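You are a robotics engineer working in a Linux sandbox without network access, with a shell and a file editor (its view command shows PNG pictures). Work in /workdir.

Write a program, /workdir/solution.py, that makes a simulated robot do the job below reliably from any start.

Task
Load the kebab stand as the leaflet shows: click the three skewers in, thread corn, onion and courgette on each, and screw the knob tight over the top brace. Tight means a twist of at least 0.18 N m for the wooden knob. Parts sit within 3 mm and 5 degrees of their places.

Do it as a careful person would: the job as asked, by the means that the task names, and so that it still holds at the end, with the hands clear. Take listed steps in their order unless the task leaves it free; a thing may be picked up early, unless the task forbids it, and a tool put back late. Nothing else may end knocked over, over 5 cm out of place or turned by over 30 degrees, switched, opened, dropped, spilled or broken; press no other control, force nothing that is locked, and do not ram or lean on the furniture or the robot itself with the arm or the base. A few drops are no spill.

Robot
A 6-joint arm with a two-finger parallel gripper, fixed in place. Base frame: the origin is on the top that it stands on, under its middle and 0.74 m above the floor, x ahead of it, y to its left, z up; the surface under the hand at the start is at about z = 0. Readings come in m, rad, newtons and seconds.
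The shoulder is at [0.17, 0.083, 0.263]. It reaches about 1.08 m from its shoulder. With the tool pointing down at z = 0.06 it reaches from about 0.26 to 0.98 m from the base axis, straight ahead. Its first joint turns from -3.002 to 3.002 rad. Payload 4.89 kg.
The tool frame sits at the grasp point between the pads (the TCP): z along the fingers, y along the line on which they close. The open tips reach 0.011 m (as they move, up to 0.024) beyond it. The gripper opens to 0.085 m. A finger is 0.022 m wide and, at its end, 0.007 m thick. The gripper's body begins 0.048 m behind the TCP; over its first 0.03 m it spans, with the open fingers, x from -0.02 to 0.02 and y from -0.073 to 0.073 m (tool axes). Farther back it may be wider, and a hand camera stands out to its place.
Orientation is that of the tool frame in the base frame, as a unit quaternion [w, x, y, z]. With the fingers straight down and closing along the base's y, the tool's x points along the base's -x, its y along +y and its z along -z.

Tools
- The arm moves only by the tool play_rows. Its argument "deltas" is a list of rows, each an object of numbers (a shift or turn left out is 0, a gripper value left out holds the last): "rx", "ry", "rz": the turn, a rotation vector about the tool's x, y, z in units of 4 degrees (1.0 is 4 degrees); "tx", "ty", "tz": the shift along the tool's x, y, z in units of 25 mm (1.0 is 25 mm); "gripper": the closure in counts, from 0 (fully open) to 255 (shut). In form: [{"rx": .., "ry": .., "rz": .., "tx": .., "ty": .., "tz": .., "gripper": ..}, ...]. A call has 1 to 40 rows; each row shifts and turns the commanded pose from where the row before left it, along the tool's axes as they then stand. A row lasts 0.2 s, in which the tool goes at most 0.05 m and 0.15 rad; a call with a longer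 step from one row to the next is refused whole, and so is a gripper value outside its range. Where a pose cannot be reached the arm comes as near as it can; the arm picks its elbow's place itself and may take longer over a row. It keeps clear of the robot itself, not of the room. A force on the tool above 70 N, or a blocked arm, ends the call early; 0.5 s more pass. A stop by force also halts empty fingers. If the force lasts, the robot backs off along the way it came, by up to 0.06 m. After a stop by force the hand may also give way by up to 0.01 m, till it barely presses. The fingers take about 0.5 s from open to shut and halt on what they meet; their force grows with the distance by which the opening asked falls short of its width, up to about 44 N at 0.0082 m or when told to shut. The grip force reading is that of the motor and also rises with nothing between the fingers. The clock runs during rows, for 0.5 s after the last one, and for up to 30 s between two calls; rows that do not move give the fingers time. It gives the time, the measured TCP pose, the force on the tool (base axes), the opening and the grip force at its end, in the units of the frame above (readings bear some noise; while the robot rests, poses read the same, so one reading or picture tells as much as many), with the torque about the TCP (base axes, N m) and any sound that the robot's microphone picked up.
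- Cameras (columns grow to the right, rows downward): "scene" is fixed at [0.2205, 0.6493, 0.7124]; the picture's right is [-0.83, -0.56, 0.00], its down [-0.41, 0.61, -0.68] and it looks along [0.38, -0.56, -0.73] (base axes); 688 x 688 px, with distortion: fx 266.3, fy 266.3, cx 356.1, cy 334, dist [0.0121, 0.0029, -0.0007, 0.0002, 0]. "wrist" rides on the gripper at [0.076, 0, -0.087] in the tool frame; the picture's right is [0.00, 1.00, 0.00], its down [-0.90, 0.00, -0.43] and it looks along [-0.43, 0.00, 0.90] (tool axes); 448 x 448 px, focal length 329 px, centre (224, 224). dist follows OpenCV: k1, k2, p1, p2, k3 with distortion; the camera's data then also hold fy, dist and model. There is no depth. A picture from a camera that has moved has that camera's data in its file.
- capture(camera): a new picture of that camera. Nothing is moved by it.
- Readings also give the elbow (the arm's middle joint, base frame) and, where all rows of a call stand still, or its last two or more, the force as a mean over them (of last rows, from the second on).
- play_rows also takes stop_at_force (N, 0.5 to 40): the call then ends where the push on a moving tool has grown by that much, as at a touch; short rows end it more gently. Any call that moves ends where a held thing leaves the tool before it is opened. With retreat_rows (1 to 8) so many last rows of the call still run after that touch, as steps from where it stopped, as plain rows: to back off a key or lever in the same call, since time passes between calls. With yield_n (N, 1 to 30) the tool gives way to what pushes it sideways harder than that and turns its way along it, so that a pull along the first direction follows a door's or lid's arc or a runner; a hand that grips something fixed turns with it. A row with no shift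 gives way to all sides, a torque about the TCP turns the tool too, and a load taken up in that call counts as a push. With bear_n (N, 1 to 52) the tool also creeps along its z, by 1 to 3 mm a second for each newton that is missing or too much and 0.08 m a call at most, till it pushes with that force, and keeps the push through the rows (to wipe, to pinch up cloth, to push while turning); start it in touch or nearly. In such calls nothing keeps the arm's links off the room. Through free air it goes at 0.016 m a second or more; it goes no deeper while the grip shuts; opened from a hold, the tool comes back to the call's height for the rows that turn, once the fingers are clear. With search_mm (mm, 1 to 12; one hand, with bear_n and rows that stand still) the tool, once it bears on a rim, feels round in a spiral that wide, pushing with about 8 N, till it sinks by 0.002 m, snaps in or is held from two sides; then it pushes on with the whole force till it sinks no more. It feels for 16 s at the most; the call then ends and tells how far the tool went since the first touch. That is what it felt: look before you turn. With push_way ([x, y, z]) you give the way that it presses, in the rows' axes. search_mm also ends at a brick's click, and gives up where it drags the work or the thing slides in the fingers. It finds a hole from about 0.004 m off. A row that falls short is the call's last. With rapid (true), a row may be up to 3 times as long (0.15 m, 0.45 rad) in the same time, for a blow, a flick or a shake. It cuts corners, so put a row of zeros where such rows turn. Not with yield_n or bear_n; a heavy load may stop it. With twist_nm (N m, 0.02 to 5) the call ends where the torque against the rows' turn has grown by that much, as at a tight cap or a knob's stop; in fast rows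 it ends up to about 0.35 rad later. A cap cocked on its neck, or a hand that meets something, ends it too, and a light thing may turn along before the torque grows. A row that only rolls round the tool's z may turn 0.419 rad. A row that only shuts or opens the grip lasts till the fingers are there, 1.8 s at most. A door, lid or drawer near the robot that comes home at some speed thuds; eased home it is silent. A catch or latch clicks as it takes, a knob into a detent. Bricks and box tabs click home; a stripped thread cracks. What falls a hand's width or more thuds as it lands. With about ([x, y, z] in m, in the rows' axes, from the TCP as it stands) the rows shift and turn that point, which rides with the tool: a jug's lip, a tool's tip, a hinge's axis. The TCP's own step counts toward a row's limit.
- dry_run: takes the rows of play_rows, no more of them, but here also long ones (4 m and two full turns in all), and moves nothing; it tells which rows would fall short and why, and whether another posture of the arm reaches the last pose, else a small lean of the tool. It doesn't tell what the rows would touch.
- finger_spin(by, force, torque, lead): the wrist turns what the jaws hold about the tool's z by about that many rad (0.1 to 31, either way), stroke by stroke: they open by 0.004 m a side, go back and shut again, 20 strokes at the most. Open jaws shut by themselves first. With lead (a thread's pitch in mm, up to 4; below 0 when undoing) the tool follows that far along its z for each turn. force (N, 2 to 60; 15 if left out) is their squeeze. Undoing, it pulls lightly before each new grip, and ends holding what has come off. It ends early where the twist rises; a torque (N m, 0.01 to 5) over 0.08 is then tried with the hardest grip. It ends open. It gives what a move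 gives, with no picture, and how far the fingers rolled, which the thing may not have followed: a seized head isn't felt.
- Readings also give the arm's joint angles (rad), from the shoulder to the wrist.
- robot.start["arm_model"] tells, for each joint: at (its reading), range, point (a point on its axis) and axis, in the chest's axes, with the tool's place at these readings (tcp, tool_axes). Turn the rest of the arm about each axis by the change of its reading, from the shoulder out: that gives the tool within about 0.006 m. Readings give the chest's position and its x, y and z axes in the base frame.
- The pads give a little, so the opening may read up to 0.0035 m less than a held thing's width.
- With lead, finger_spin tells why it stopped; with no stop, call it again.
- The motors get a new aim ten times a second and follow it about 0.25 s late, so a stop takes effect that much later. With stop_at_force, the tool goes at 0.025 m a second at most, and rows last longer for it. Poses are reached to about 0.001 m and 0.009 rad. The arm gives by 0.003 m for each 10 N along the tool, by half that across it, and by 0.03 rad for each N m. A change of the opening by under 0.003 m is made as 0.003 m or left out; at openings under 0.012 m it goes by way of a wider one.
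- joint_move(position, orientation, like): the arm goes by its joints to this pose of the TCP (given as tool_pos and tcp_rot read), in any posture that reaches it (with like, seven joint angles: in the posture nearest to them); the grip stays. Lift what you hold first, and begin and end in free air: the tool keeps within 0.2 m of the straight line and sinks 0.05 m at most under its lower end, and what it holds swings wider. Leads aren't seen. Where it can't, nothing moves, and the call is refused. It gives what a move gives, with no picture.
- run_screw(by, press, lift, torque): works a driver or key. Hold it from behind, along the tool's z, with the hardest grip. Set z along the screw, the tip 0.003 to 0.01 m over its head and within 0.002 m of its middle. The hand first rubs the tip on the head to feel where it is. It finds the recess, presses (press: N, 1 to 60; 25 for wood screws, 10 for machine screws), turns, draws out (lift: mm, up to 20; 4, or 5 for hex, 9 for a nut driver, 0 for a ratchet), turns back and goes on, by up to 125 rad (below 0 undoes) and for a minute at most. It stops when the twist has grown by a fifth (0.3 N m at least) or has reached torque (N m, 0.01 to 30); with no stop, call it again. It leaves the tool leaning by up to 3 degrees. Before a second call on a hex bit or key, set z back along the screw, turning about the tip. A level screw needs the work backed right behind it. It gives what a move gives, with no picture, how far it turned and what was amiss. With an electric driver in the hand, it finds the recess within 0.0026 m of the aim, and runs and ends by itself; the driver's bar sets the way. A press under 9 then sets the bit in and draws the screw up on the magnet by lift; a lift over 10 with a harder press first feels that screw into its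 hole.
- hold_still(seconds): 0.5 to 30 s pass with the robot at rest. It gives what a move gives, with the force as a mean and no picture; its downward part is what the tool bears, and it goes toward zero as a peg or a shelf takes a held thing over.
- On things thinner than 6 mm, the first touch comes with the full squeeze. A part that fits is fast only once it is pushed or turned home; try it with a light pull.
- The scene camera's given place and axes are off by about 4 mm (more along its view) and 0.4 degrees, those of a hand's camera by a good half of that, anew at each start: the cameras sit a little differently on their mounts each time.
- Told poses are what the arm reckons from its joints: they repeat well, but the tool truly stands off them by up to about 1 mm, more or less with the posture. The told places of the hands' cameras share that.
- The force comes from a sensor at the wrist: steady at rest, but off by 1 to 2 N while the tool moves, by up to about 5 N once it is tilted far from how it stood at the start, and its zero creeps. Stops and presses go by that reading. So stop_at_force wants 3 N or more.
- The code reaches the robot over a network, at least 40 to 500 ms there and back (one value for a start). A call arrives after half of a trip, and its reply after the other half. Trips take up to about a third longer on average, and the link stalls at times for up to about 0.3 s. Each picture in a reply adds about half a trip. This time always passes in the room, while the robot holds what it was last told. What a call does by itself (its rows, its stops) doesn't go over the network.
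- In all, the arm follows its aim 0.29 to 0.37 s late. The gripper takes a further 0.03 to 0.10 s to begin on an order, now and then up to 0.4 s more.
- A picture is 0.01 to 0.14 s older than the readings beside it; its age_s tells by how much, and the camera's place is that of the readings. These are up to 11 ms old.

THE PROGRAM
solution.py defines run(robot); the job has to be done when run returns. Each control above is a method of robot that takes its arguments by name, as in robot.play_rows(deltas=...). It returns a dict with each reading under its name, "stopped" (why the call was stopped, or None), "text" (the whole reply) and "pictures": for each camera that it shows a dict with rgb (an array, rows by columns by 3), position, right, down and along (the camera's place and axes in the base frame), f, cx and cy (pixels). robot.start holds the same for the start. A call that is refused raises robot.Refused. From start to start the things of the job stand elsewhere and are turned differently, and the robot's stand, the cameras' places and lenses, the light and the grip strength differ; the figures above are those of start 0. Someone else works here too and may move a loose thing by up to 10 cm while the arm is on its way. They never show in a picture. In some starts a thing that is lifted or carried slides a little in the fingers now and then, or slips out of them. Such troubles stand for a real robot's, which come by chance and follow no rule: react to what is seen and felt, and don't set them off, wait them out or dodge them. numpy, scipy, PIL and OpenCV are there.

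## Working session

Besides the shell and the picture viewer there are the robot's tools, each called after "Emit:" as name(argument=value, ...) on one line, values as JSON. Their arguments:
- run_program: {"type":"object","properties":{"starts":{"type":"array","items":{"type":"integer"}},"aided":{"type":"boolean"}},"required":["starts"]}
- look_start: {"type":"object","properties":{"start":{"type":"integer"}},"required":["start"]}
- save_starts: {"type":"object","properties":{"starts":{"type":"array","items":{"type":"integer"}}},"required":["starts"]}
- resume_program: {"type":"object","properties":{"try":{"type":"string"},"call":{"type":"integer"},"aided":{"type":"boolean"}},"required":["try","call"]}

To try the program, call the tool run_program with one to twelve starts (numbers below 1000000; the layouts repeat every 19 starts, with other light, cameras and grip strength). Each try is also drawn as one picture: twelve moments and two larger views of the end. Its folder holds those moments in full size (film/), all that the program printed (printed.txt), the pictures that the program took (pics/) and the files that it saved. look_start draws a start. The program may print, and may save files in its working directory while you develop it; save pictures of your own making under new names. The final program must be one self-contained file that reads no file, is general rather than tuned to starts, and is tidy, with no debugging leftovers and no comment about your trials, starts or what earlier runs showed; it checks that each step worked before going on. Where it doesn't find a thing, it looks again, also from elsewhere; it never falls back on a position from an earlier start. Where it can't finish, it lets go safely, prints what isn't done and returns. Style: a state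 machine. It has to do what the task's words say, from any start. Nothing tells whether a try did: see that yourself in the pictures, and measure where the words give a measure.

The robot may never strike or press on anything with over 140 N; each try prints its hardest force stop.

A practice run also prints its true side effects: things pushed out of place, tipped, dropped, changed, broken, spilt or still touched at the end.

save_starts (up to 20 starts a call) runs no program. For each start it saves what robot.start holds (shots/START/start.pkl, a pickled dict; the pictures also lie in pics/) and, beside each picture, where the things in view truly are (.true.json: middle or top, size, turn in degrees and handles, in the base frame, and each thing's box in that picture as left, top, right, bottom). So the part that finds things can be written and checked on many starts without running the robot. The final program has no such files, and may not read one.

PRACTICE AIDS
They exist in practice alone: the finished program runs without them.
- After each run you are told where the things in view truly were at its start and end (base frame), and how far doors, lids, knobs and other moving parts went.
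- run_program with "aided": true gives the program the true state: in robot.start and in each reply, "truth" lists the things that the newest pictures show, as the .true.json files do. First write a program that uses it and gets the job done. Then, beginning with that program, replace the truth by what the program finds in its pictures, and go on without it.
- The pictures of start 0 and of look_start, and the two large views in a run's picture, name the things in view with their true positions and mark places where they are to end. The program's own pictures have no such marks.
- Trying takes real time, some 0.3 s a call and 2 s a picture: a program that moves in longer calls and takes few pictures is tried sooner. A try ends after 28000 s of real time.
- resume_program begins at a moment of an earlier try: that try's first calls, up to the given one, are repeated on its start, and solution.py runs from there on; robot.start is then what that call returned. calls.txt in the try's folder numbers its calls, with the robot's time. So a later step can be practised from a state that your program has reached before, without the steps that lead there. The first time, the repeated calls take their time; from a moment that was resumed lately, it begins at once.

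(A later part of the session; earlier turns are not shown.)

```bash
cd /workdir; cat src/a_head.py src/b_geom.py src/c_arm.py
```

```text
"""Load the vegetable kebab stand: skewers, corn, onion, courgette, top brace, knob.

The parts are found with the hand camera, each is looked at again just before it is
gripped, and the stand is measured again just before a part goes on. Lengths are in
metres, angles in radians, forces in newtons.
"""
import copy
import enum
import heapq
import itertools
import re
from dataclasses import dataclass, field, replace

import cv2
import numpy as np
from scipy import ndimage
from scipy.optimize import least_squares
from scipy.spatial import KDTree
from scipy.spatial.transform import Rotation

UP = np.array([0.0, 0.0, 1.0])
TOOL_DOWN = np.diag([-1.0, 1.0, -1.0])
deg = np.radians


# ---------------------------------------------------------------- geometry

def turn(rotvec):
    return Rotation.from_rotvec(np.array(rotvec, float)).as_matrix()


def rotvec(matrix):
    return Rotation.from_matrix(matrix).as_rotvec()


def norm(v):
    return np.linalg.norm(v, axis=-1)


def unit(v):
    return np.asarray(v, float) / np.linalg.norm(v)


def wrap(angle, period=2 * np.pi):
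    return (angle + period / 2) % period - period / 2


def level(angle):
    """Level unit vector(s) with this bearing."""
    return np.stack([np.cos(angle), np.sin(angle), np.zeros_like(angle)], -1)


def bearing(v):
    return np.arctan2(v[1], v[0])


def at_height(p, z):
    return np.array([p[0], p[1], z])


def flat_distance(a, b):
    return norm(np.asarray(a)[..., :2] - np.asarray(b)[..., :2])


def swing(axis):
    """The shortest rotation that takes the vertical to this axis."""
    normal = np.cross(UP, axis)
    return turn(normal / max(norm(normal), 1e-9) * np.arctan2(norm(normal), axis[2]))


def attitude(heading, lean=0.0, axis=UP):
    """Tool axes for fingers that point down `axis`, with the camera looking towards
    `heading`; `lean` swings the finger tips that way, about the closing line."""
    return swing(axis) @ turn([0, 0, heading]) @ turn([0, -lean, 0]) @ TOOL_DOWN


# ---------------------------------------------------------------- the arm

class Setback(Exception):
    """A step did not work out; the state machine decides what to try next."""


class NoWay(Setback):
    """No clear path was found, and the arm has not moved."""


class Kinematics:
    """Closed-form posture of the arm (elbow up), from the robot's own description."""

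    def __init__(self, start):
        model = start["arm_model"]
        points, axes = np.array(model["point"]), np.array(model["axis"])
        self.pivot = np.array(start["chest position"]) + points[0]
        side = axes[1]

        def in_plane(v):
            return norm(v - (v @ side) * side)

        self.upper = in_plane(points[3] - points[1])
        self.fore = in_plane(points[4] - points[3])
        self.offset = (points[5] - points[0]) @ side
        self.wrist = (points[6] - points[5]) @ np.cross(side, -axes[6])
        self.hand = (np.array(model["tcp"]) - points[5]) @ axes[6]
        self.bend_range = model["range"][3]
        self.roll_limit = model["range"][6][1]

    def frame(self, p, R):
        """The wrist's centre, the first joint's angle and the last joint's."""
        centre = p - self.hand * R[:, 2]
        out = centre - self.pivot
        pan = bearing(out) - np.arcsin(min(1.0, self.offset / norm(out[:2])))
        back = unit(np.cross(level(pan + np.pi / 2), R[:, 2]))
        return centre, pan, back, np.arctan2(R[:, 0] @ np.cross(R[:, 2], back), R[:, 0] @ back)

    def links(self, p, R):
        """Points along the wrist and the forearm, or None for a pose out of reach."""
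        centre, pan, back, roll = self.frame(p, R)
        knuckle = centre + abs(self.wrist) * back
        end = knuckle - self.offset * level(pan + np.pi / 2)
        span = norm(end - self.pivot)
        bend = np.arccos(np.clip((span ** 2 - self.upper ** 2 - self.fore ** 2)
                                 / (2 * self.upper * self.fore), -1, 1))
        if (not self.bend_range[0] + 0.28 < bend < self.bend_range[1] - 0.03
                or abs(roll) > self.roll_limit - 0.12 or (end - self.pivot) @ level(pan) < 0.06):
            return None
        along = (end - self.pivot) / span
        rise = np.arcsin(self.fore * np.sin(bend) / span)
        elbow = self.pivot + turn(-rise * level(pan + np.pi / 2)) @ along * self.upper
        return np.vstack([np.linspace(centre, knuckle, 3), np.linspace(knuckle, end, 4),
                          np.linspace(end, elbow, 10)])


class Arm:
    """Moves the tool and keeps track of the commanded pose (p, R)."""

    def __init__(self, robot):
        self.robot = robot
        self.kin = Kinematics(robot.start)
        self.reading = robot.start
        self.sounds = []
        self.p, self.R = self.position, self.axes

    @property
    def position(self):
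        return np.array(self.reading["tool_pos"], float)

    @property
    def axes(self):
        return Rotation.from_quat(np.roll(self.reading["tcp_rot"], -1)).as_matrix()

    @property
    def force(self):
        return np.array(self.reading.get("mean force", self.reading["ft_force"]), float)

    @property
    def gap(self):
        return self.reading["finger_gap"]

    @property
    def roll(self):
        return self.kin.frame(self.p, self.R)[3]

    def call(self, control, **arguments):
        try:
            self.reading = getattr(self.robot, control)(**arguments)
        except self.robot.Refused as why:
            raise Setback(f"{control} was refused: {why}") from why
        if self.reading.get("heard"):
            self.sounds.append(str(self.reading["heard"]))
        return self.reading["stopped"]

    def heard(self, *words):
        return any(word in sound for sound in self.sounds for word in words)

    def lose_track(self):
        """After a call that steers by itself, the measured pose stands in for the commanded."""
        self.p, self.R = self.position, self.axes

    def settle(self):
        """In free air: take out the drift that relative moves have left."""
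        quaternion = np.roll(Rotation.from_matrix(self.R).as_quat(), 1)
        self.call("joint_move", position=self.p.tolist(), orientation=quaternion.tolist(),
                  like=list(self.reading["joint angles"]))

    def rows(self, path):
        rows, p, R = [], self.p, self.R
        for q, S in path:
            step = np.r_[R.T @ (q - p) / 0.025, rotvec(R.T @ S) / deg(4)]
            rows.append(dict(zip(("tx", "ty", "tz", "rx", "ry", "rz"), step.tolist())))
            p, R = q, S
        return rows

    def straight(self, p, R, step, start=None):
        p0, R0 = start or (self.p, self.R)
        spin = rotvec(R0.T @ R)
        n = int(np.ceil(max(norm(p - p0) / step, norm(spin) / 0.14) - 1e-4))
        return [(p0 + (p - p0) * s, R0 @ turn(spin * s)) for s in np.arange(1, n + 1) / n]

    def around(self, p, R, start=None, step=0.04, spin=0.14):
        """A path that circles the first joint and never rolls the wrist through its stop."""
        def coordinates(p, R):
            centre, pan, _, roll = self.kin.frame(p, R)
            out = centre - self.kin.pivot
            tilt = turn([0, 0, -pan]) @ R @ turn([0, 0, -roll]) @ TOOL_DOWN
            return np.r_[pan, roll, turn([0, 0, -pan]) @ out, rotvec(tilt)]

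        def pose(c):
            pan = turn([0, 0, c[0]])
            R = pan @ turn(c[5:]) @ TOOL_DOWN @ turn([0, 0, c[1]])
            return self.kin.pivot + pan @ c[2:5] + self.kin.hand * R[:, 2], R

        first = start or (self.p, self.R)
        a, b = coordinates(*first), coordinates(p, R)
        for n in itertools.count(max(1, int(norm(p - first[0]) / step))):
            path = [pose(a + (b - a) * s) for s in np.arange(1, n + 1) / n]
            if all(norm(v[0] - u[0]) <= step and norm(rotvec(u[1].T @ v[1])) <= spin
                   for u, v in zip([first] + path, path)):
                return path

    def follow(self, path, rest=0, **options):
        """Play a path; returns why it stopped, if it did."""
        while path:
            part, path = path[:38], path[38:]
            origin = self.p
            stopped = self.call("play_rows", deltas=self.rows(part) + [{}] * (0 if path else rest),
                                **options)
            self.p, self.R = part[-1]
            if not stopped and re.search("out of reach|short by", self.reading["text"]):
                self.lose_track()
                raise Setback("a pose was out of reach")
            if stopped and "as was asked" in stopped and norm(self.p - origin) > 1e-6:
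                way = unit(self.p - origin)
                self.p = origin + way * ((self.position - origin) @ way)
            elif stopped:
                self.lose_track()
            if stopped:
                return stopped
        return None

    def move(self, path, rest=0):
        """Follow a path through free air."""
        stopped = self.follow(path, rest)
        if stopped or norm(self.position - self.p) > 0.01:
            self.lose_track()
            raise Setback(f"a move did not arrive: {stopped or 'it fell short'}")

    def line(self, p, R=None, step=0.04, rest=0):
        self.move(self.straight(p, self.R if R is None else R, step), rest)

    def feel(self, p, force, step=0.005):
        """Go towards p until the push has grown by `force`; true at a touch."""
        return bool(self.follow(self.straight(p, self.R, step), stop_at_force=force))

    def can_follow(self, path):
        thinned = path[::-int(np.ceil(len(path) / 40))][::-1]
        try:
            return "fall short" not in self.robot.dry_run(deltas=self.rows(thinned))["text"]
        except self.robot.Refused:
            return False

    def holds(self, width):
        """Do the fingers squeeze something about this wide?"""
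        return self.reading["finger_force"] > 5 and max(width - 0.006, 0.001) < self.gap < width + 0.003

    def twist(self):
        """The steady torque against a turn about the tool's z."""
        readings = []
        for _ in range(3):
            self.call("hold_still", seconds=0.5)
            readings.append(-self.axes[:, 2] @ self.reading["ft_torque"])
        return np.mean(readings)

    def jaws(self, opening):
        counts = int(np.clip(round(255 * (1 - opening / 0.085)), 0, 255))
        self.call("play_rows", deltas=[{"gripper": counts}])
```

```bash
cd /workdir; cat src/d_view.py src/e_fit.py
```

```text
# ---------------------------------------------------------------- pictures

CAMERA_AT = np.array([0.076, 0.0, -0.087])     # in the tool frame
TABLE_BLUE = np.array([0.78, 1.0, 1.11])


def tip_reach(gap):
    """How far the finger tips stand beyond the TCP at this opening."""
    return np.sqrt(0.057 ** 2 - (gap / 2 - 0.006) ** 2) - 0.0328


def finger_boxes(gap):
    """Both fingers as (low corner, high corner) boxes in the tool frame."""
    half, tip = gap / 2, tip_reach(gap)
    left = [((-0.011, half, tip - 0.018), (0.011, half + 0.008, tip)),
            ((-0.012, half, tip - 0.040), (0.012, half + 0.018, tip - 0.018)),
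            ((-0.020, half, tip - 0.070), (0.020, 0.050 + 0.27 * gap, tip - 0.040))]
    return left + [((a[0], -b[1], a[2]), (b[0], -a[1], b[2])) for a, b in left]


def corners(box):
    return np.array(list(itertools.product(*zip(*box))))


class View:
    """A picture with its camera, whose stated pose is corrected by `mount` along its own axes
    and by `bias` along the base's."""

    def __init__(self, picture, mount=np.zeros(6), bias=np.zeros(3)):
        self.picture, self.bias = picture, bias
        self.rgb = np.asarray(picture["rgb"], np.float32)
        self.stated = np.array([picture[k] for k in ("right", "down", "along")], float).T
        self.mount(mount)
        self.clear = np.ones(self.rgb.shape[:2], np.float32)
        self.balance()

    def mount(self, correction):
        self.origin = self.picture["position"] - self.bias + self.stated @ correction[:3]
        self.axes = self.stated @ turn(correction[3:])

    def balance(self):
        """Scale the colours so that the blue table looks the same in any light."""
        smooth = cv2.GaussianBlur(self.rgb, (0, 0), 1.5)
        r, g, b = np.moveaxis(smooth, -1, 0)
        bluish = (b > 1.17 * r) & (g > 1.12 * r) & (b > 0.93 * g) & (g > 0.6 * np.median(g))
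        table = np.median(smooth[bluish], 0) if bluish.mean() > 0.01 else 110 * TABLE_BLUE
        self.colour = (self.rgb * TABLE_BLUE / table).astype(np.float32)

    def hide(self, points):
        """Leave out of account what the convex hull of these points covers."""
        ahead = points[(points - self.origin) @ self.axes[:, 2] > 0.01]
        if len(ahead):
            outline = cv2.convexHull(np.round(self.pixels(ahead)).astype(np.int32))
            cv2.fillConvexPoly(self.clear, outline, 0.0)
            cv2.polylines(self.clear, [outline], True, 0.0, 9)

    def pixels(self, points):
        x, y, z = np.moveaxis((points - self.origin) @ self.axes, -1, 0)
        behind = z < 1e-3
        x, y = (np.where(behind, 3.0, np.clip(v / np.maximum(z, 1e-3), -3, 3)) for v in (x, y))
        k1, k2, p1, p2, k3 = self.picture.get("dist", np.zeros(5))
        s = np.minimum(x * x + y * y, 4.0)
        radial = 1 + s * (k1 + s * (k2 + s * k3))
        u = x * radial + 2 * p1 * x * y + p2 * (s + 2 * x * x)
        v = y * radial + p1 * (s + 2 * y * y) + 2 * p2 * x * y
        f = self.picture["f"]
        return np.stack([self.picture["cx"] - 0.5 + f * u,
                         self.picture["cy"] - 0.5 + self.picture.get("fy", f) * v], -1)

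    def sample(self, points):
        """Colours at a 2-D array of points in space, and whether each is in plain sight."""
        uv = self.pixels(points).astype(np.float32)
        colour = cv2.remap(self.colour, uv, None, cv2.INTER_CUBIC, borderMode=cv2.BORDER_REPLICATE)
        return np.maximum(colour, 0.01), cv2.remap(self.clear, uv, None, cv2.INTER_LINEAR) > 0.99

    def covers(self, points):
        """Which of a 2-D array of points the picture shows well: not steeply, not at its edge."""
        inside = ndimage.binary_erosion(self.clear, iterations=14).astype(np.float32)
        shown = cv2.remap(inside, self.pixels(points).astype(np.float32), None, cv2.INTER_NEAREST)
        return (shown > 0) & (self.slant(points) < deg(42))

    def slide(self, points, anchor, normal=UP):
        """Move points along their lines of sight onto a plane."""
        rays = points - self.origin
        return self.origin + rays * (((anchor - self.origin) @ normal) / (rays @ normal))[..., None]

    def slant(self, points):
        """How far from the vertical the lines of sight to these points are."""
        return np.arctan2(flat_distance(points, self.origin), self.origin[2] - points[..., 2])

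    def footprint(self, z):
        """A point in the middle of what the picture shows at this height."""
        return self.slide(self.origin + self.axes @ [0, -0.1, 1], z * UP)


class Chart:
    """A square, level grid of points, for pictures redrawn as if seen from straight above."""

    def __init__(self, centre, half, cell):
        self.cell = cell
        ticks = np.arange(-round(half / cell), round(half / cell) + 1) * cell
        x, y = np.meshgrid(ticks, ticks, indexing="ij")
        self.points = np.asarray(centre, float) + np.stack([x, y, 0 * x], -1)

    def ring_mean(self, image, inner, outer):
        n = int(np.ceil(outer / self.cell))
        r = np.hypot(*np.mgrid[-n:n + 1, -n:n + 1]) * self.cell
        kernel = np.clip(np.minimum(outer - r, r - inner if inner else 1) / self.cell + 0.5, 0, 1)
        return cv2.filter2D(image.astype(np.float32), -1, kernel / kernel.sum())

    def peaks(self, score, floor, spacing, most=12):
        top = score == ndimage.maximum_filter(score, size=2 * int(spacing / self.cell) + 1)
        found = np.argwhere(top & (score > floor))
        return [self.points[i, j] for i, j in sorted(found, key=lambda ij: -score[tuple(ij)])[:most]]


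def rings(centre, radii, count=48, axis=UP):
    """Points on concentric circles: an array of radii by bearings by 3."""
    spokes = level(np.arange(count) * 2 * np.pi / count) @ swing(axis).T
    return centre + np.asarray(radii)[:, None, None] * spokes


def light(colour):
    return colour.mean(-1)


def blueness(colour):
    return (colour[..., 2] - colour[..., 0]) / (colour[..., 2] + colour[..., 0])


# ---------------------------------------------------------------- measuring round edges

@dataclass
class Pose:
    """Where a thing is; its z axis is the axis of the round part."""
    origin: np.ndarray
    axes: np.ndarray = field(default_factory=lambda: np.eye(3))

    @property
    def axis(self):
        return self.axes[:, 2]

    @property
    def yaw(self):
        return bearing(self.axes[:, 0])

    @property
    def tilt(self):
        return np.arccos(np.clip(self.axis[2], -1, 1))

    def point(self, local):
        return self.origin + np.asarray(local, float) @ self.axes.T

    def changed(self, by):
        """Shifted and turned along its own axes."""
        return Pose(self.point(by[:3]), self.axes @ turn(by[3:]))

    def seen_from(self, p, R):
        return Pose(R.T @ (self.origin - p), R.T @ self.axes)

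    def carried_by(self, p, R):
        return Pose(p + R @ self.origin, R @ self.axes)


def green(colour):
    return colour[..., 1]


def blue(colour):
    return colour[..., 2]


def darkness(colour):
    return -light(colour)


def not_blue(colour):
    return -2 * blueness(colour)


@dataclass
class Circle:
    """A round edge of a thing, across which `signal` falls on the way out."""
    centre: tuple
    radius: float
    signal: object = green
    oval: float = 0.0        # how far it may be out of round
    depth: float = 0.0       # for an outline: the height of the cylinder below it
    band: float = 0.002      # how wide the surfaces on its two sides are


@dataclass
class Fit:
    pose: Pose
    support: np.ndarray      # for each circle, the share of its edge that was found in place
    error: float
    radii: np.ndarray
    mount: np.ndarray


SPOKES = 64


def edge_points(view, pose, circle, reach):
    """Lines of sight to a circle's edge (camera frame), searched within `reach` of its guess."""
    step = 0.0002
    centre = pose.point(np.array(circle.centre) - circle.depth / 2 * UP)
    pixel = norm(centre - view.origin) / view.picture["f"]
    span = int(max(circle.band, 1.5 * pixel) / step)
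    n = int(reach / step) + span
    points = rings(centre, circle.radius + np.arange(-n, n + 1) * step, SPOKES, pose.axis)
    ends = view.slide(centre + circle.depth / 2 * pose.axis, centre, pose.axis) - centre
    points += np.sign((points[-1] - centre) @ ends)[:, None] * ends
    colour, clear = view.sample(points)
    signal = circle.signal(colour)
    broad = ndimage.correlate1d(signal, np.r_[np.ones(span), 0, -np.ones(span)] / span, axis=0)
    sharp = -ndimage.gaussian_filter1d(signal, 0.6 * pixel / step, axis=0, order=1)
    coarse = span + np.argmax(broad[span:-span], 0)
    near = abs(np.arange(len(signal))[:, None] - coarse) <= max(0.0008, pixel) / step
    best = np.clip(np.argmax(np.where(near, sharp, -9), 0), 1, len(signal) - 2)
    spoke = np.arange(SPOKES)
    a, b, c = (sharp[best + k, spoke] for k in (-1, 0, 1))
    good = ((b >= a) & (b >= c) & (broad[coarse, spoke] > 0.1)
            & ndimage.minimum_filter1d(clear, 2 * span, axis=0)[best, spoke])
    between = (a - c) / np.minimum(2 * (a - 2 * b + c), -1e-9)
    found = points[best, spoke] + between[:, None] * (points[1] - points[0])
    return (found[good] - view.origin) @ view.axes, clear[n].sum()


def edge_offsets(view, pose, circle, rays, shape):
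    """How far outside a circle these lines of sight pass."""
    points = view.origin + rays @ view.axes.T

    def in_plane(drop):
        centre = pose.point(np.array(circle.centre) - drop * UP)
        return ((view.slide(points, centre, pose.axis) - centre) @ pose.axes)[:, :2]

    out = in_plane(0.0)
    if circle.depth:
        down = in_plane(circle.depth) - out
        out = out + down * np.clip(-(out * down).sum(1) / (down * down).sum(1), 0, 1)[:, None]
    twice = 2 * np.arctan2(out[:, 1], out[:, 0])
    return norm(out) - circle.radius - shape @ [np.ones_like(twice), np.cos(twice), np.sin(twice)]


def fit_circles(views, pose, circles, give, reaches=(0.003, 0.0015), mount=None):
    """Fit a thing's pose to its round edges. `give` tells how far each of the six coordinates
    may be off (0: it is known). With `mount`, the camera's mounting is fitted as well."""
    pairs = list(itertools.product(views, enumerate(circles)))
    scale = np.r_[give, np.repeat([0.003, deg(0.3)], 3) * (mount is not None),
                  np.ravel([(0.0006, c.oval, c.oval) for c in circles])]
    free = scale > 0
    values = np.zeros(len(scale))
    if mount is not None:
        values[6:12] = mount
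        for view in views:
            view.mount(mount)

    def offsets(x):
        values[free] = x * scale[free]
        if mount is not None:
            for view in views:
                view.mount(values[6:12])
        shapes, moved = values[12:].reshape(-1, 3), pose.changed(values[:6])
        return [edge_offsets(view, moved, circle, points, shapes[k])
                for (view, (k, circle)), (points, _) in zip(pairs, edges)]

    def cost(x, tolerance):
        off = np.concatenate(offsets(x)) / tolerance
        return np.r_[np.sign(off) * np.sqrt(np.log1p(off ** 2)), stiffness * x]

    stiffness = np.r_[np.ones(6), np.full(6, 5.0), np.ones(3 * len(circles))][free]
    for reach in reaches:
        now = pose.changed(values[:6])
        edges = [edge_points(view, now, circle, reach) for view, (_, circle) in pairs]
        rest = offsets(least_squares(cost, values[free] / scale[free], args=(reach / 5,),
                                     xtol=1e-5, ftol=1e-5, x_scale="jac").x)
    hits, seen = np.zeros((2, len(circles)))
    for (_, (k, circle)), (_, visible), off in zip(pairs, edges, rest):
        hits[k] += (abs(off) < 0.0008 + circle.oval / 2).sum()
        seen[k] += max(visible, SPOKES / 2)
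    rest = np.concatenate(rest)
    return Fit(pose.changed(values[:6]), hits / seen, np.median(abs(rest)) if len(rest) else 1.0,
               values[12::3] + [c.radius for c in circles], values[6:12].copy())
```

```bash
cd /workdir; cat src/f_kit.py src/g_room.py
```

```text
# ---------------------------------------------------------------- the kit

PITCH_RADIUS = 0.0535       # of the sockets round the post, and of the brace's eyes
PLACES = PITCH_RADIUS * level(np.arange(3) * 2 * np.pi / 3)
TRAY_RADIUS, SOCKET_TOP, POST_TOP = 0.0888, 0.0237, 0.156
ROD, PEG = 0.114, 0.023     # a skewer's length above and below the top of its collar
BOARD_TOP = 0.008


@dataclass(eq=False)
class Kind:
    """A kind of part. Its origin is the middle of its top face (a skewer's: of its collar)."""
    name: str
    count: int
    top: float          # height of that face where the part waits
    seat: float         # and on the stand
    width: float        # between the pads
    grip: float         # where the TCP holds it, above that face
    circles: list
    body: list          # upright cylinders: (centre of the top, radius, height)

    @property
    def depth(self):
        return self.body[0][2]


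def slice_kind(name, height, seat, width, grip, face, signal=green):
    return Kind(name, 3, height, seat, width, grip, [Circle((0, 0, 0), face, signal, face / 33)],
                [((0, 0, 0), width / 2 + 0.001, height)])


SKEWER = Kind("skewer", 3, 0.032, 0.034, 0.005, 0.072, [Circle((0, 0, 0), 0.0129, blue)],
              [((0, 0, 0), 0.0125, PEG), (ROD * UP, 0.0025, ROD)])
CORN = slice_kind("corn wheel", 0.030, 0.064, 0.044, 0.004, 0.0135, blue)    # by its pale core
ONION = slice_kind("onion slice", 0.024, 0.088, 0.043, 0.008, 0.0202)
COURGETTE = slice_kind("courgette slice", 0.027, 0.115, 0.041, 0.005, 0.0200)
BRACE = Kind("top brace", 1, 0.018, 0.148, 0.032, 0.012,
             [Circle((0, 0, 0), 0.0157)] + [Circle(eye - 0.014 * UP, 0.0098) for eye in PLACES],
             [((0, 0, 0), 0.016, 0.018)]
             + [(eye * out - 0.014 * UP, 0.009, 0.004) for eye in PLACES for out in (0.6, 1)])
KNOB = Kind("knob", 1, 0.031, 0.179, 0.032, 0.002,
            [Circle((0, 0, -0.003), 0.0152, not_blue, depth=0.016)], [((0, 0, 0), 0.016, 0.031)])
SLICES = (CORN, ONION, COURGETTE)
SLICE_RIM = Circle((0, 0, 0), 0.021, oval=0.0008)
LEAFLET_ORDER = (SKEWER, *SLICES, BRACE, KNOB)


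def surface(pose, body):
    """Points on the walls of a thing's cylinders."""
    return pose.point(np.vstack([
        rings(np.array(top) - drop * UP, [radius], max(6, int(radius * 900)))[0]
        for top, radius, height in body for drop in np.linspace(0, height, 2 + int(height / 0.01))]))


@dataclass(eq=False)
class Part:
    kind: Kind
    pose: Pose

    def surface(self):
        return surface(self.pose, self.kind.body)


class Stand:
    """The stand's pose, and the parts that have been seen to sit on it."""

    def __init__(self, pose):
        self.pose = pose
        self.loads = []     # (kind, place) in the order of loading; the post is place None

    def seat(self, kind, place):
        offset = 0 if place is None else PLACES[place]
        return Pose(self.pose.point(offset + kind.seat * UP), self.pose.axes)

    def uppermost(self, place):
        return next((kind for kind, at in reversed(self.loads) if at == place), None)

    def circles(self):
        """The tray's rim and whatever is uppermost at each socket."""
        circles = [Circle((0, 0, 0.016), TRAY_RADIUS, not_blue)]
        for place, offset in enumerate(PLACES):
            kind = self.uppermost(place)
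            circles.append(replace(kind.circles[0], centre=offset + kind.seat * UP) if kind
                           else Circle(offset + SOCKET_TOP * UP, 0.0103))
        return circles

    def surface(self):
        body = [(0.02 * UP, TRAY_RADIUS, 0.02), (POST_TOP * UP, 0.006, POST_TOP)]
        return np.vstack([surface(self.pose, body)]
                         + [surface(self.seat(*load), load[0].body) for load in self.loads])


# ---------------------------------------------------------------- finding things

def is_table(colour):
    return blueness(colour) > 0.08


def which_slice(view, pose):
    """Corn is yellow round a pale core; an onion's skin is purple, a courgette's green."""
    colour = view.sample(rings(pose.origin, [0.008, 0.016, 0.020], axis=pose.axis))[0]
    core, outer, skin = np.median(colour / colour[..., 1:2], 1)
    if skin[0] + skin[2] > 1.96:
        return ONION
    return CORN if core[2] - outer[2] > 0.04 else COURGETTE


def spoke_bearing(view, centre):
    """The bearing of one of the brace's three bright arms."""
    bright = light(view.sample(rings(centre, np.linspace(0.03, 0.06, 8), 120))[0]).mean(0)
    return -np.angle(np.fft.fft(bright)[3]) / 3


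def candidates(view, chart):
    """Spots in a picture that look like loose parts: (kind, point); any slice counts as onion."""
    colour, clear = view.sample(chart.points)
    red, grn, blu = np.moveaxis(colour, -1, 0)
    bright, table, mean = light(colour), is_table(colour), chart.ring_mean
    wood = (red > 1.04 * grn) & (blu < 0.88 * grn)
    brown = (red > grn) & (red > 1.12 * blu) & (bright < 1.3)
    core, face = mean(bright, 0.006, 0.0115), mean(bright, 0.012, 0.017)
    hole = (core - mean(bright, 0, 0.003)) * (core > 1.15)
    pale = ndimage.grey_closing(bright, 3) > 1.1    # bridges an onion's dark rings
    collar = mean(blu, 0.004, 0.011)
    scores = (
        (BRACE, hole * (mean(table, 0.018, 0.040) > 0.5) * (mean(bright, 0.017, 0.02) < 0.85 * core), 0.2),
        (ONION, hole * (mean(pale, 0.006, 0.017) > 0.85) * (face - mean(bright, 0.024, 0.029) > 0.15), 0.2),
        (SKEWER, (collar - mean(blu, 0.014, 0.019)) * (collar > 1.15)
         * (mean(wood, 0.015, 0.022) > 0.6), 0.3),
        (KNOB, mean(brown, 0, 0.021) * (mean(brown, 0, 0.011) > 0.8)
         * (mean(table, 0.024, 0.032) > 0.55), 0.4))
    in_sight = (mean(clear, 0, 0.022) > 0.92) & (view.slant(chart.points) < deg(48))
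    return [(kind, point) for kind, score, floor in scores
            for point in chart.peaks(score * in_sight, floor, 0.016)]


def fit_part(views, kind, pose, rise=0.0, tilt=0.0, reaches=(0.0035, 0.0012)):
    """Fit a part's pose to the pictures; None if they do not show such a part there."""
    fit = fit_circles(views, pose, kind.circles,
                      [0.003, 0.003, rise, tilt, tilt, 0.05 * (kind is BRACE)], reaches)
    sound = fit.support.mean() > 0.6 and abs(fit.radii[0] - kind.circles[0].radius) < 0.0016
    return fit.pose if sound else None


def find_parts(view, chart):
    """The loose parts that one picture shows within a chart."""
    parts = []
    for kind, point in candidates(view, chart):
        if any(flat_distance(view.slide(point, part.pose.origin), part.pose.origin) < 0.02
               for part in parts):
            continue
        if kind in SLICES:
            rim = fit_circles([view], Pose(point), [SLICE_RIM], [0.003, 0.003, 0, 0.1, 0.1, 0], (0.0035,))
            if rim.support[0] < 0.55:
                continue
            kind = which_slice(view, rim.pose)
            guess = Pose(view.slide(rim.pose.origin, (kind.top + BOARD_TOP / 2) * UP), rim.pose.axes)
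        else:
            middle = view.slide(point, (0.017 if kind is KNOB else kind.top) * UP)
            yaw = spoke_bearing(view, at_height(middle, 0.004)) if kind is BRACE else 0.0
            guess = Pose(at_height(middle, kind.top), turn(yaw * UP))
        pose = fit_part([view], kind, guess, tilt=0.1 * (kind in SLICES))
        if not pose and kind is CORN and norm(point - view.origin) > 0.35:
            pose = guess        # from afar the core's edge is too faint to measure
        if pose:
            parts.append(Part(kind, pose))
    return parts


def measure_part(views, sightings, kind):
    """A part's pose from several pictures, given where each of them alone shows it."""
    sight = [unit(pose.origin - view.origin) for view, pose in zip(views, sightings)]
    across = [np.eye(3) - np.outer(way, way) for way in sight]
    centre = np.linalg.solve(sum(across), sum(a @ pose.origin for a, pose in zip(across, sightings)))
    guess = Pose(centre, turn(sightings[-1].yaw * UP))
    pose = fit_part(views, kind, guess, 0.005, 0.2 * (kind in SLICES), (0.003, 0.0015, 0.001))
    if pose and pose.tilt < deg(5):
        floor = min((0, BOARD_TOP), key=lambda z: abs(z + kind.top - pose.origin[2]))
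        lying = abs(floor + kind.top - pose.origin[2]) < 0.003
        flat = Pose(views[-1].slide(pose.origin, (floor + kind.top) * UP) if lying else pose.origin,
                    turn(pose.yaw * UP))
        pose = fit_part(views[-1:], kind, flat, reaches=(0.0015,))
    return pose


def fit_stand(view, stand, guess):
    fit = fit_circles([view], guess, stand.circles(), [0.005, 0.005, 0, 0, 0, 0.1],
                      (0.005, 0.003, 0.0012))
    return fit.pose if fit.support[0] > 0.25 and np.sort(fit.support[1:])[1] > 0.5 else None


def find_stand(view, stand, centre, half):
    """Search a picture for the dark tray, and turn the stand till its three tops match."""
    chart = Chart(at_height(centre, 0.016), half, 0.002)
    colour, clear = view.sample(chart.points)
    dark = (light(colour) < 0.8) & ~is_table(colour) & clear

    def share(mask, inner, outer):
        return chart.ring_mean(mask & clear, inner, outer) / (chart.ring_mean(clear, inner, outer) + 0.1)

    score = share(dark, 0.066, 0.088) * share(~dark, 0.089, 0.10)
    for point in chart.peaks(score, 0.3, 0.05, 3):
        def brightness(pose):
            return sum(light(view.sample(rings(pose.point(c.centre), [0.75 * c.radius], 16))[0]).mean()
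                       - light(view.sample(rings(pose.point(c.centre), [c.radius + 0.004], 16))[0]).mean()
                       for c in stand.circles()[1:])

        rim = fit_circles([view], Pose(at_height(point, 0)), stand.circles()[:1],
                          [0.01, 0.01, 0, 0, 0, 0], (0.008, 0.003)).pose
        turns = [Pose(rim.origin, turn((stand.pose.yaw + yaw) * UP)) for yaw in deg(np.arange(-57, 61, 3))]
        pose = fit_stand(view, stand, max(turns, key=brightness))
        if pose:
            return pose
    return None



def fit_held(view, kind, pose):
    """The pose of a part between the fingers, where it may have slid down; None if unclear."""
    def fit(slide):
        guess = pose.changed(np.r_[-slide * UP, 0, 0, 0])
        face = np.median(view.sample(rings(guess.origin, [0.6 * edge.radius], axis=pose.axis))[0][0], 0)
        circle = replace(edge, signal=lambda colour: -norm(colour - face))
        return fit_circles([view], guess, [circle], [0.0001, 0.0004, 0.004, 0, 0, 0], (0.003, 0.001))

    edge = SLICE_RIM if kind is CORN else kind.circles[0]
    best = max(map(fit, np.arange(0, 0.02, 0.004)), key=lambda fit: fit.support[0])
    return best.pose if best.support[0] > 0.6 else None


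def height_over_seat(view, kind, seat):
    """How far above its seat on the stand a picture shows a part; None if it is not there."""
    edge = kind.circles[0]
    for rise in np.arange(0, 0.04 if kind in SLICES else 0.01, 0.006):
        fit = fit_circles([view], seat.changed(np.r_[rise * UP, 0, 0, 0]), [edge],
                          [0.001, 0.001, 0.002, 0, 0, 0])
        if (fit.support[0] > 0.55 and abs(fit.radii[0] - edge.radius) < 0.001
                and flat_distance(fit.pose.origin, seat.origin) < 0.003
                and (kind not in SLICES or which_slice(view, fit.pose) is kind)):
            return fit.pose.origin[2] - seat.origin[2]
    return None
# ---------------------------------------------------------------- keeping clear

class Room:
    """Whatever else stands on the table, taken as the space no picture has seen through."""

    HEIGHTS = np.arange(0.015, 0.29, 0.01)

    def __init__(self, scene, pivot):
        self.chart = Chart(at_height(pivot, 0), 1.1, 0.01)
        self.ground = self.chart.points
        self.table = self.table_top(scene)
        self.middle = self.ground[self.table].mean(0)
        self.seen = np.zeros_like(self.table)
        self.bare = np.zeros_like(self.table)      # where the table top itself has been seen
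        self.solid = np.array([ndimage.binary_dilation(self.table, iterations=12)] * len(self.HEIGHTS))
        self.exempt(pivot, 0.2)

    def table_top(self, scene):
        """The hull of the largest group of patches in the table's colour in the scene picture."""
        colour, clear = scene.sample(self.ground)
        colour = cv2.blur(colour, (3, 3))
        tint = norm(colour / light(colour)[..., None] - TABLE_BLUE / light(TABLE_BLUE))
        patches = ndimage.binary_opening((tint < 0.12) & (light(colour) < 1.4) & clear)
        groups = ndimage.label(ndimage.binary_dilation(patches, iterations=9))[0] * patches
        sizes = np.bincount(groups[patches], minlength=1)
        if sizes.max() < 1000:
            return np.ones_like(clear)
        hull = cv2.convexHull(np.argwhere(groups.T == sizes.argmax()).astype(np.int32))
        return ndimage.binary_dilation(cv2.fillConvexPoly(np.zeros(clear.shape, np.uint8), hull, 1),
                                       iterations=4)

    def exempt(self, centre, radius):
        """Leave out a spot that is accounted for in another way."""
        self.solid[:, flat_distance(self.ground, centre) < radius] = False

    def carve(self, view):
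        """Clear the space through which the picture shows the table, wood or floor."""
        colour = cv2.GaussianBlur(view.colour, (0, 0), 1.0) + 0.01
        plain = is_table(colour) | (colour[..., 2] < 0.8 * np.minimum(colour[..., 0], colour[..., 1]))
        plain = cv2.morphologyEx(np.uint8(plain), cv2.MORPH_CLOSE, np.ones((4, 4)))
        plain = cv2.morphologyEx(plain, cv2.MORPH_OPEN, np.ones((17, 17)))
        plain = np.pad(cv2.erode(plain, np.ones((7, 7))) * view.clear > 0, 1)
        k, i, j = np.nonzero(self.solid)
        u, v = (view.pixels(self.ground[i, j] + self.HEIGHTS[k, None] * UP) + 1.5).astype(int).T
        self.solid[k, i, j] = ~plain[v.clip(0, len(plain) - 1), u.clip(0, len(plain[0]) - 1)]
        covered = view.covers(self.ground)
        self.seen |= covered
        self.bare |= covered & is_table(view.sample(self.ground)[0])

    def surface(self):
        """Points on the outside of what may be solid and stands on the table."""
        standing = np.logical_and.accumulate(self.solid & self.seen)
        blobs, _ = ndimage.label(ndimage.binary_opening(standing[0], iterations=2))
        large = (np.bincount(blobs.ravel())[blobs] > 400) & (blobs > 0)
        standing[self.HEIGHTS > 0.04] &= large      # only a leaflet is both large and tall
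        k, i, j = np.nonzero(standing & ~ndimage.binary_erosion(standing))
        return self.ground[i, j] + self.HEIGHTS[k, None] * UP


HAND_BOXES = [((-0.020, -0.045, -0.078), (0.020, 0.045, -0.048)),
              ((-0.045, -0.045, -0.290), (0.045, 0.045, -0.078)),
              ((0.030, -0.045, -0.125), (0.100, 0.045, -0.070))]
LINK_RADIUS = 0.05
LEANS = deg([0, -6, 6, -12, 12, -18, 18, -24, 24, -30, 30])
HEADINGS = deg(np.arange(0, 360, 10))


class Pilot:
    """Chooses poses and paths that are in reach and clear of a cloud of obstacle points."""

    def __init__(self, arm, obstacles, load=None):
        self.arm, self.obstacles, self.load = arm, obstacles, load

    def crowding(self, p, R, gap, margin, load=None):
        """Zero where hand, wrist and load have `margin` all round; 4 for each that touches."""
        links = self.arm.kin.links(p, R)
        if links is None:
            return np.inf
        points = self.obstacles[self.obstacles[:, 2] > p[2] - 0.16]
        local = (points - p) @ R
        local = local[(abs(local[:, :2]) < 0.11 + margin).all(1) & (local[:, 2] < 0.13)]
        gaps = []
        for low, high in finger_boxes(gap) + HAND_BOXES:
            beyond = np.maximum(low - local, local - high)
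            beyond = beyond[(beyond < margin).all(1)]
            gaps.append((norm(np.maximum(beyond, 0)) + np.minimum(beyond.max(1), 0)).min(initial=1))
        for top, radius, height in load.kind.body if load else ():
            near = (local - load.pose.point(top)) @ load.pose.axes
            gaps.append(np.maximum(norm(near[:, :2]) - radius,
                                   abs(near[:, 2] + height / 2) - height / 2).min(initial=1))
        tall = points[points[:, 2] > links[:, 2].min() - LINK_RADIUS - margin]
        gaps.append(norm(tall[:, None] - links).min(initial=1) - LINK_RADIUS)
        return (np.maximum(2 - 2 * np.array(gaps) / margin, 0) ** 2).sum()

    def over(self, p, R, z):
        """The point at height z above p, drawn inwards as far as the arm's reach demands."""
        inward = unit(at_height(self.arm.kin.pivot - p, 0))
        spots = (at_height(p, z) + shift * inward for shift in np.arange(0, 0.2, 0.005))
        return next((q for q in spots if self.arm.kin.links(q, R) is not None), at_height(p, z))

    def route(self, p, R, then=()):
        """A path to a pose, crossing as low as is safe; None if the arm cannot follow it
        or the poses that are to come after it."""
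        arm, options = self.arm, []
        lowest = max(arm.p[2], p[2])
        for z in [lowest] + [z for z in np.arange(0.16, 0.45, 0.04) if z > lowest + 0.015]:
            a, b = self.over(arm.p, arm.R, z), self.over(p, R, z)
            across = arm.around(b, R, (a, arm.R))
            path = arm.straight(a, arm.R, 0.04) + across + arm.straight(p, R, 0.04, (b, R))
            short = norm(b - a) < 0.02 and norm(rotvec(arm.R.T @ R)) < 0.1
            crowding = (max(self.crowding(*pose, arm.gap, 0.008 if short else 0.025, self.load)
                            for pose in across)
                        + max(self.crowding(*pose, arm.gap, 0.008, self.load) for pose in path))
            options.append((round(crowding, 1), z, path))
            if crowding < 0.5 and arm.can_follow(path + list(then)):
                return path
            if sum(option[0] < 0.5 for option in options) > 1:
                return None
        crowding, _, path = min(options, key=lambda option: option[:2])
        return path if 0.5 <= crowding < 4 and arm.can_follow(path + list(then)) else None

    def reach(self, options, rise):
        """Move to `rise` above the first of the ranked options that the arm can go down to."""
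        refused = []
        for _, p, R in options:
            if sum(norm(R[:, 2] - way) < 0.07 for way in refused) < 2:
                path = self.route(p + rise, R, then=[(p - 0.004 * UP, R)])
                if path:
                    self.arm.move(path)
                    self.arm.settle()
                    return p, R
                refused.append(R[:, 2])
            if len(refused) > 40:
                break
        raise NoWay("the place is out of reach")

    def go(self, poses):
        """Move to the first of these poses that is clear and can be reached."""
        clear = (pose for pose in poses if self.crowding(*pose, self.arm.gap, 0.025, self.load) < 0.5)
        for pose in itertools.islice(clear, 12):
            path = self.route(*pose)
            if path:
                return self.arm.move(path, rest=1)
        raise NoWay("no way to the place to look from")

    def rank(self, options, gap, rise):
        """Sort (cost, p, R) options by their cost and by the crowding on the way down to them."""
        def total(cost, p, R):
            return cost + max(self.crowding(p + share * rise, R, gap, 0.014) for share in (0, 0.5, 1))

        heap = [(cost, n, False, p, R) for n, (cost, p, R) in enumerate(options)]
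        heapq.heapify(heap)
        while heap:
            cost, n, final, p, R = heapq.heappop(heap)
            if not final:
                heapq.heappush(heap, (total(cost, p, R), n, True, p, R))
            elif cost < np.inf:
                yield cost, p, R


def viewpoints(target, heading, height, ahead=deg(10), side=0.0):
    """Tool poses, best first, from which the hand camera sees a point, `ahead` of its tool axis."""
    for swerve, lift, lean in itertools.product(deg([0, 40, -40, 90, -90, 140, -140]),
                                                (0, 0.05, 0.1, 0.15), LEANS):
        R = attitude(heading + swerve, lean)
        sight = R @ [-np.sin(ahead), 0, np.cos(ahead)]
        camera = target + sight * (height + lift - CAMERA_AT[2] - target[2]) / sight[2]
        yield camera - R @ CAMERA_AT + side * R[:, 1], R
```

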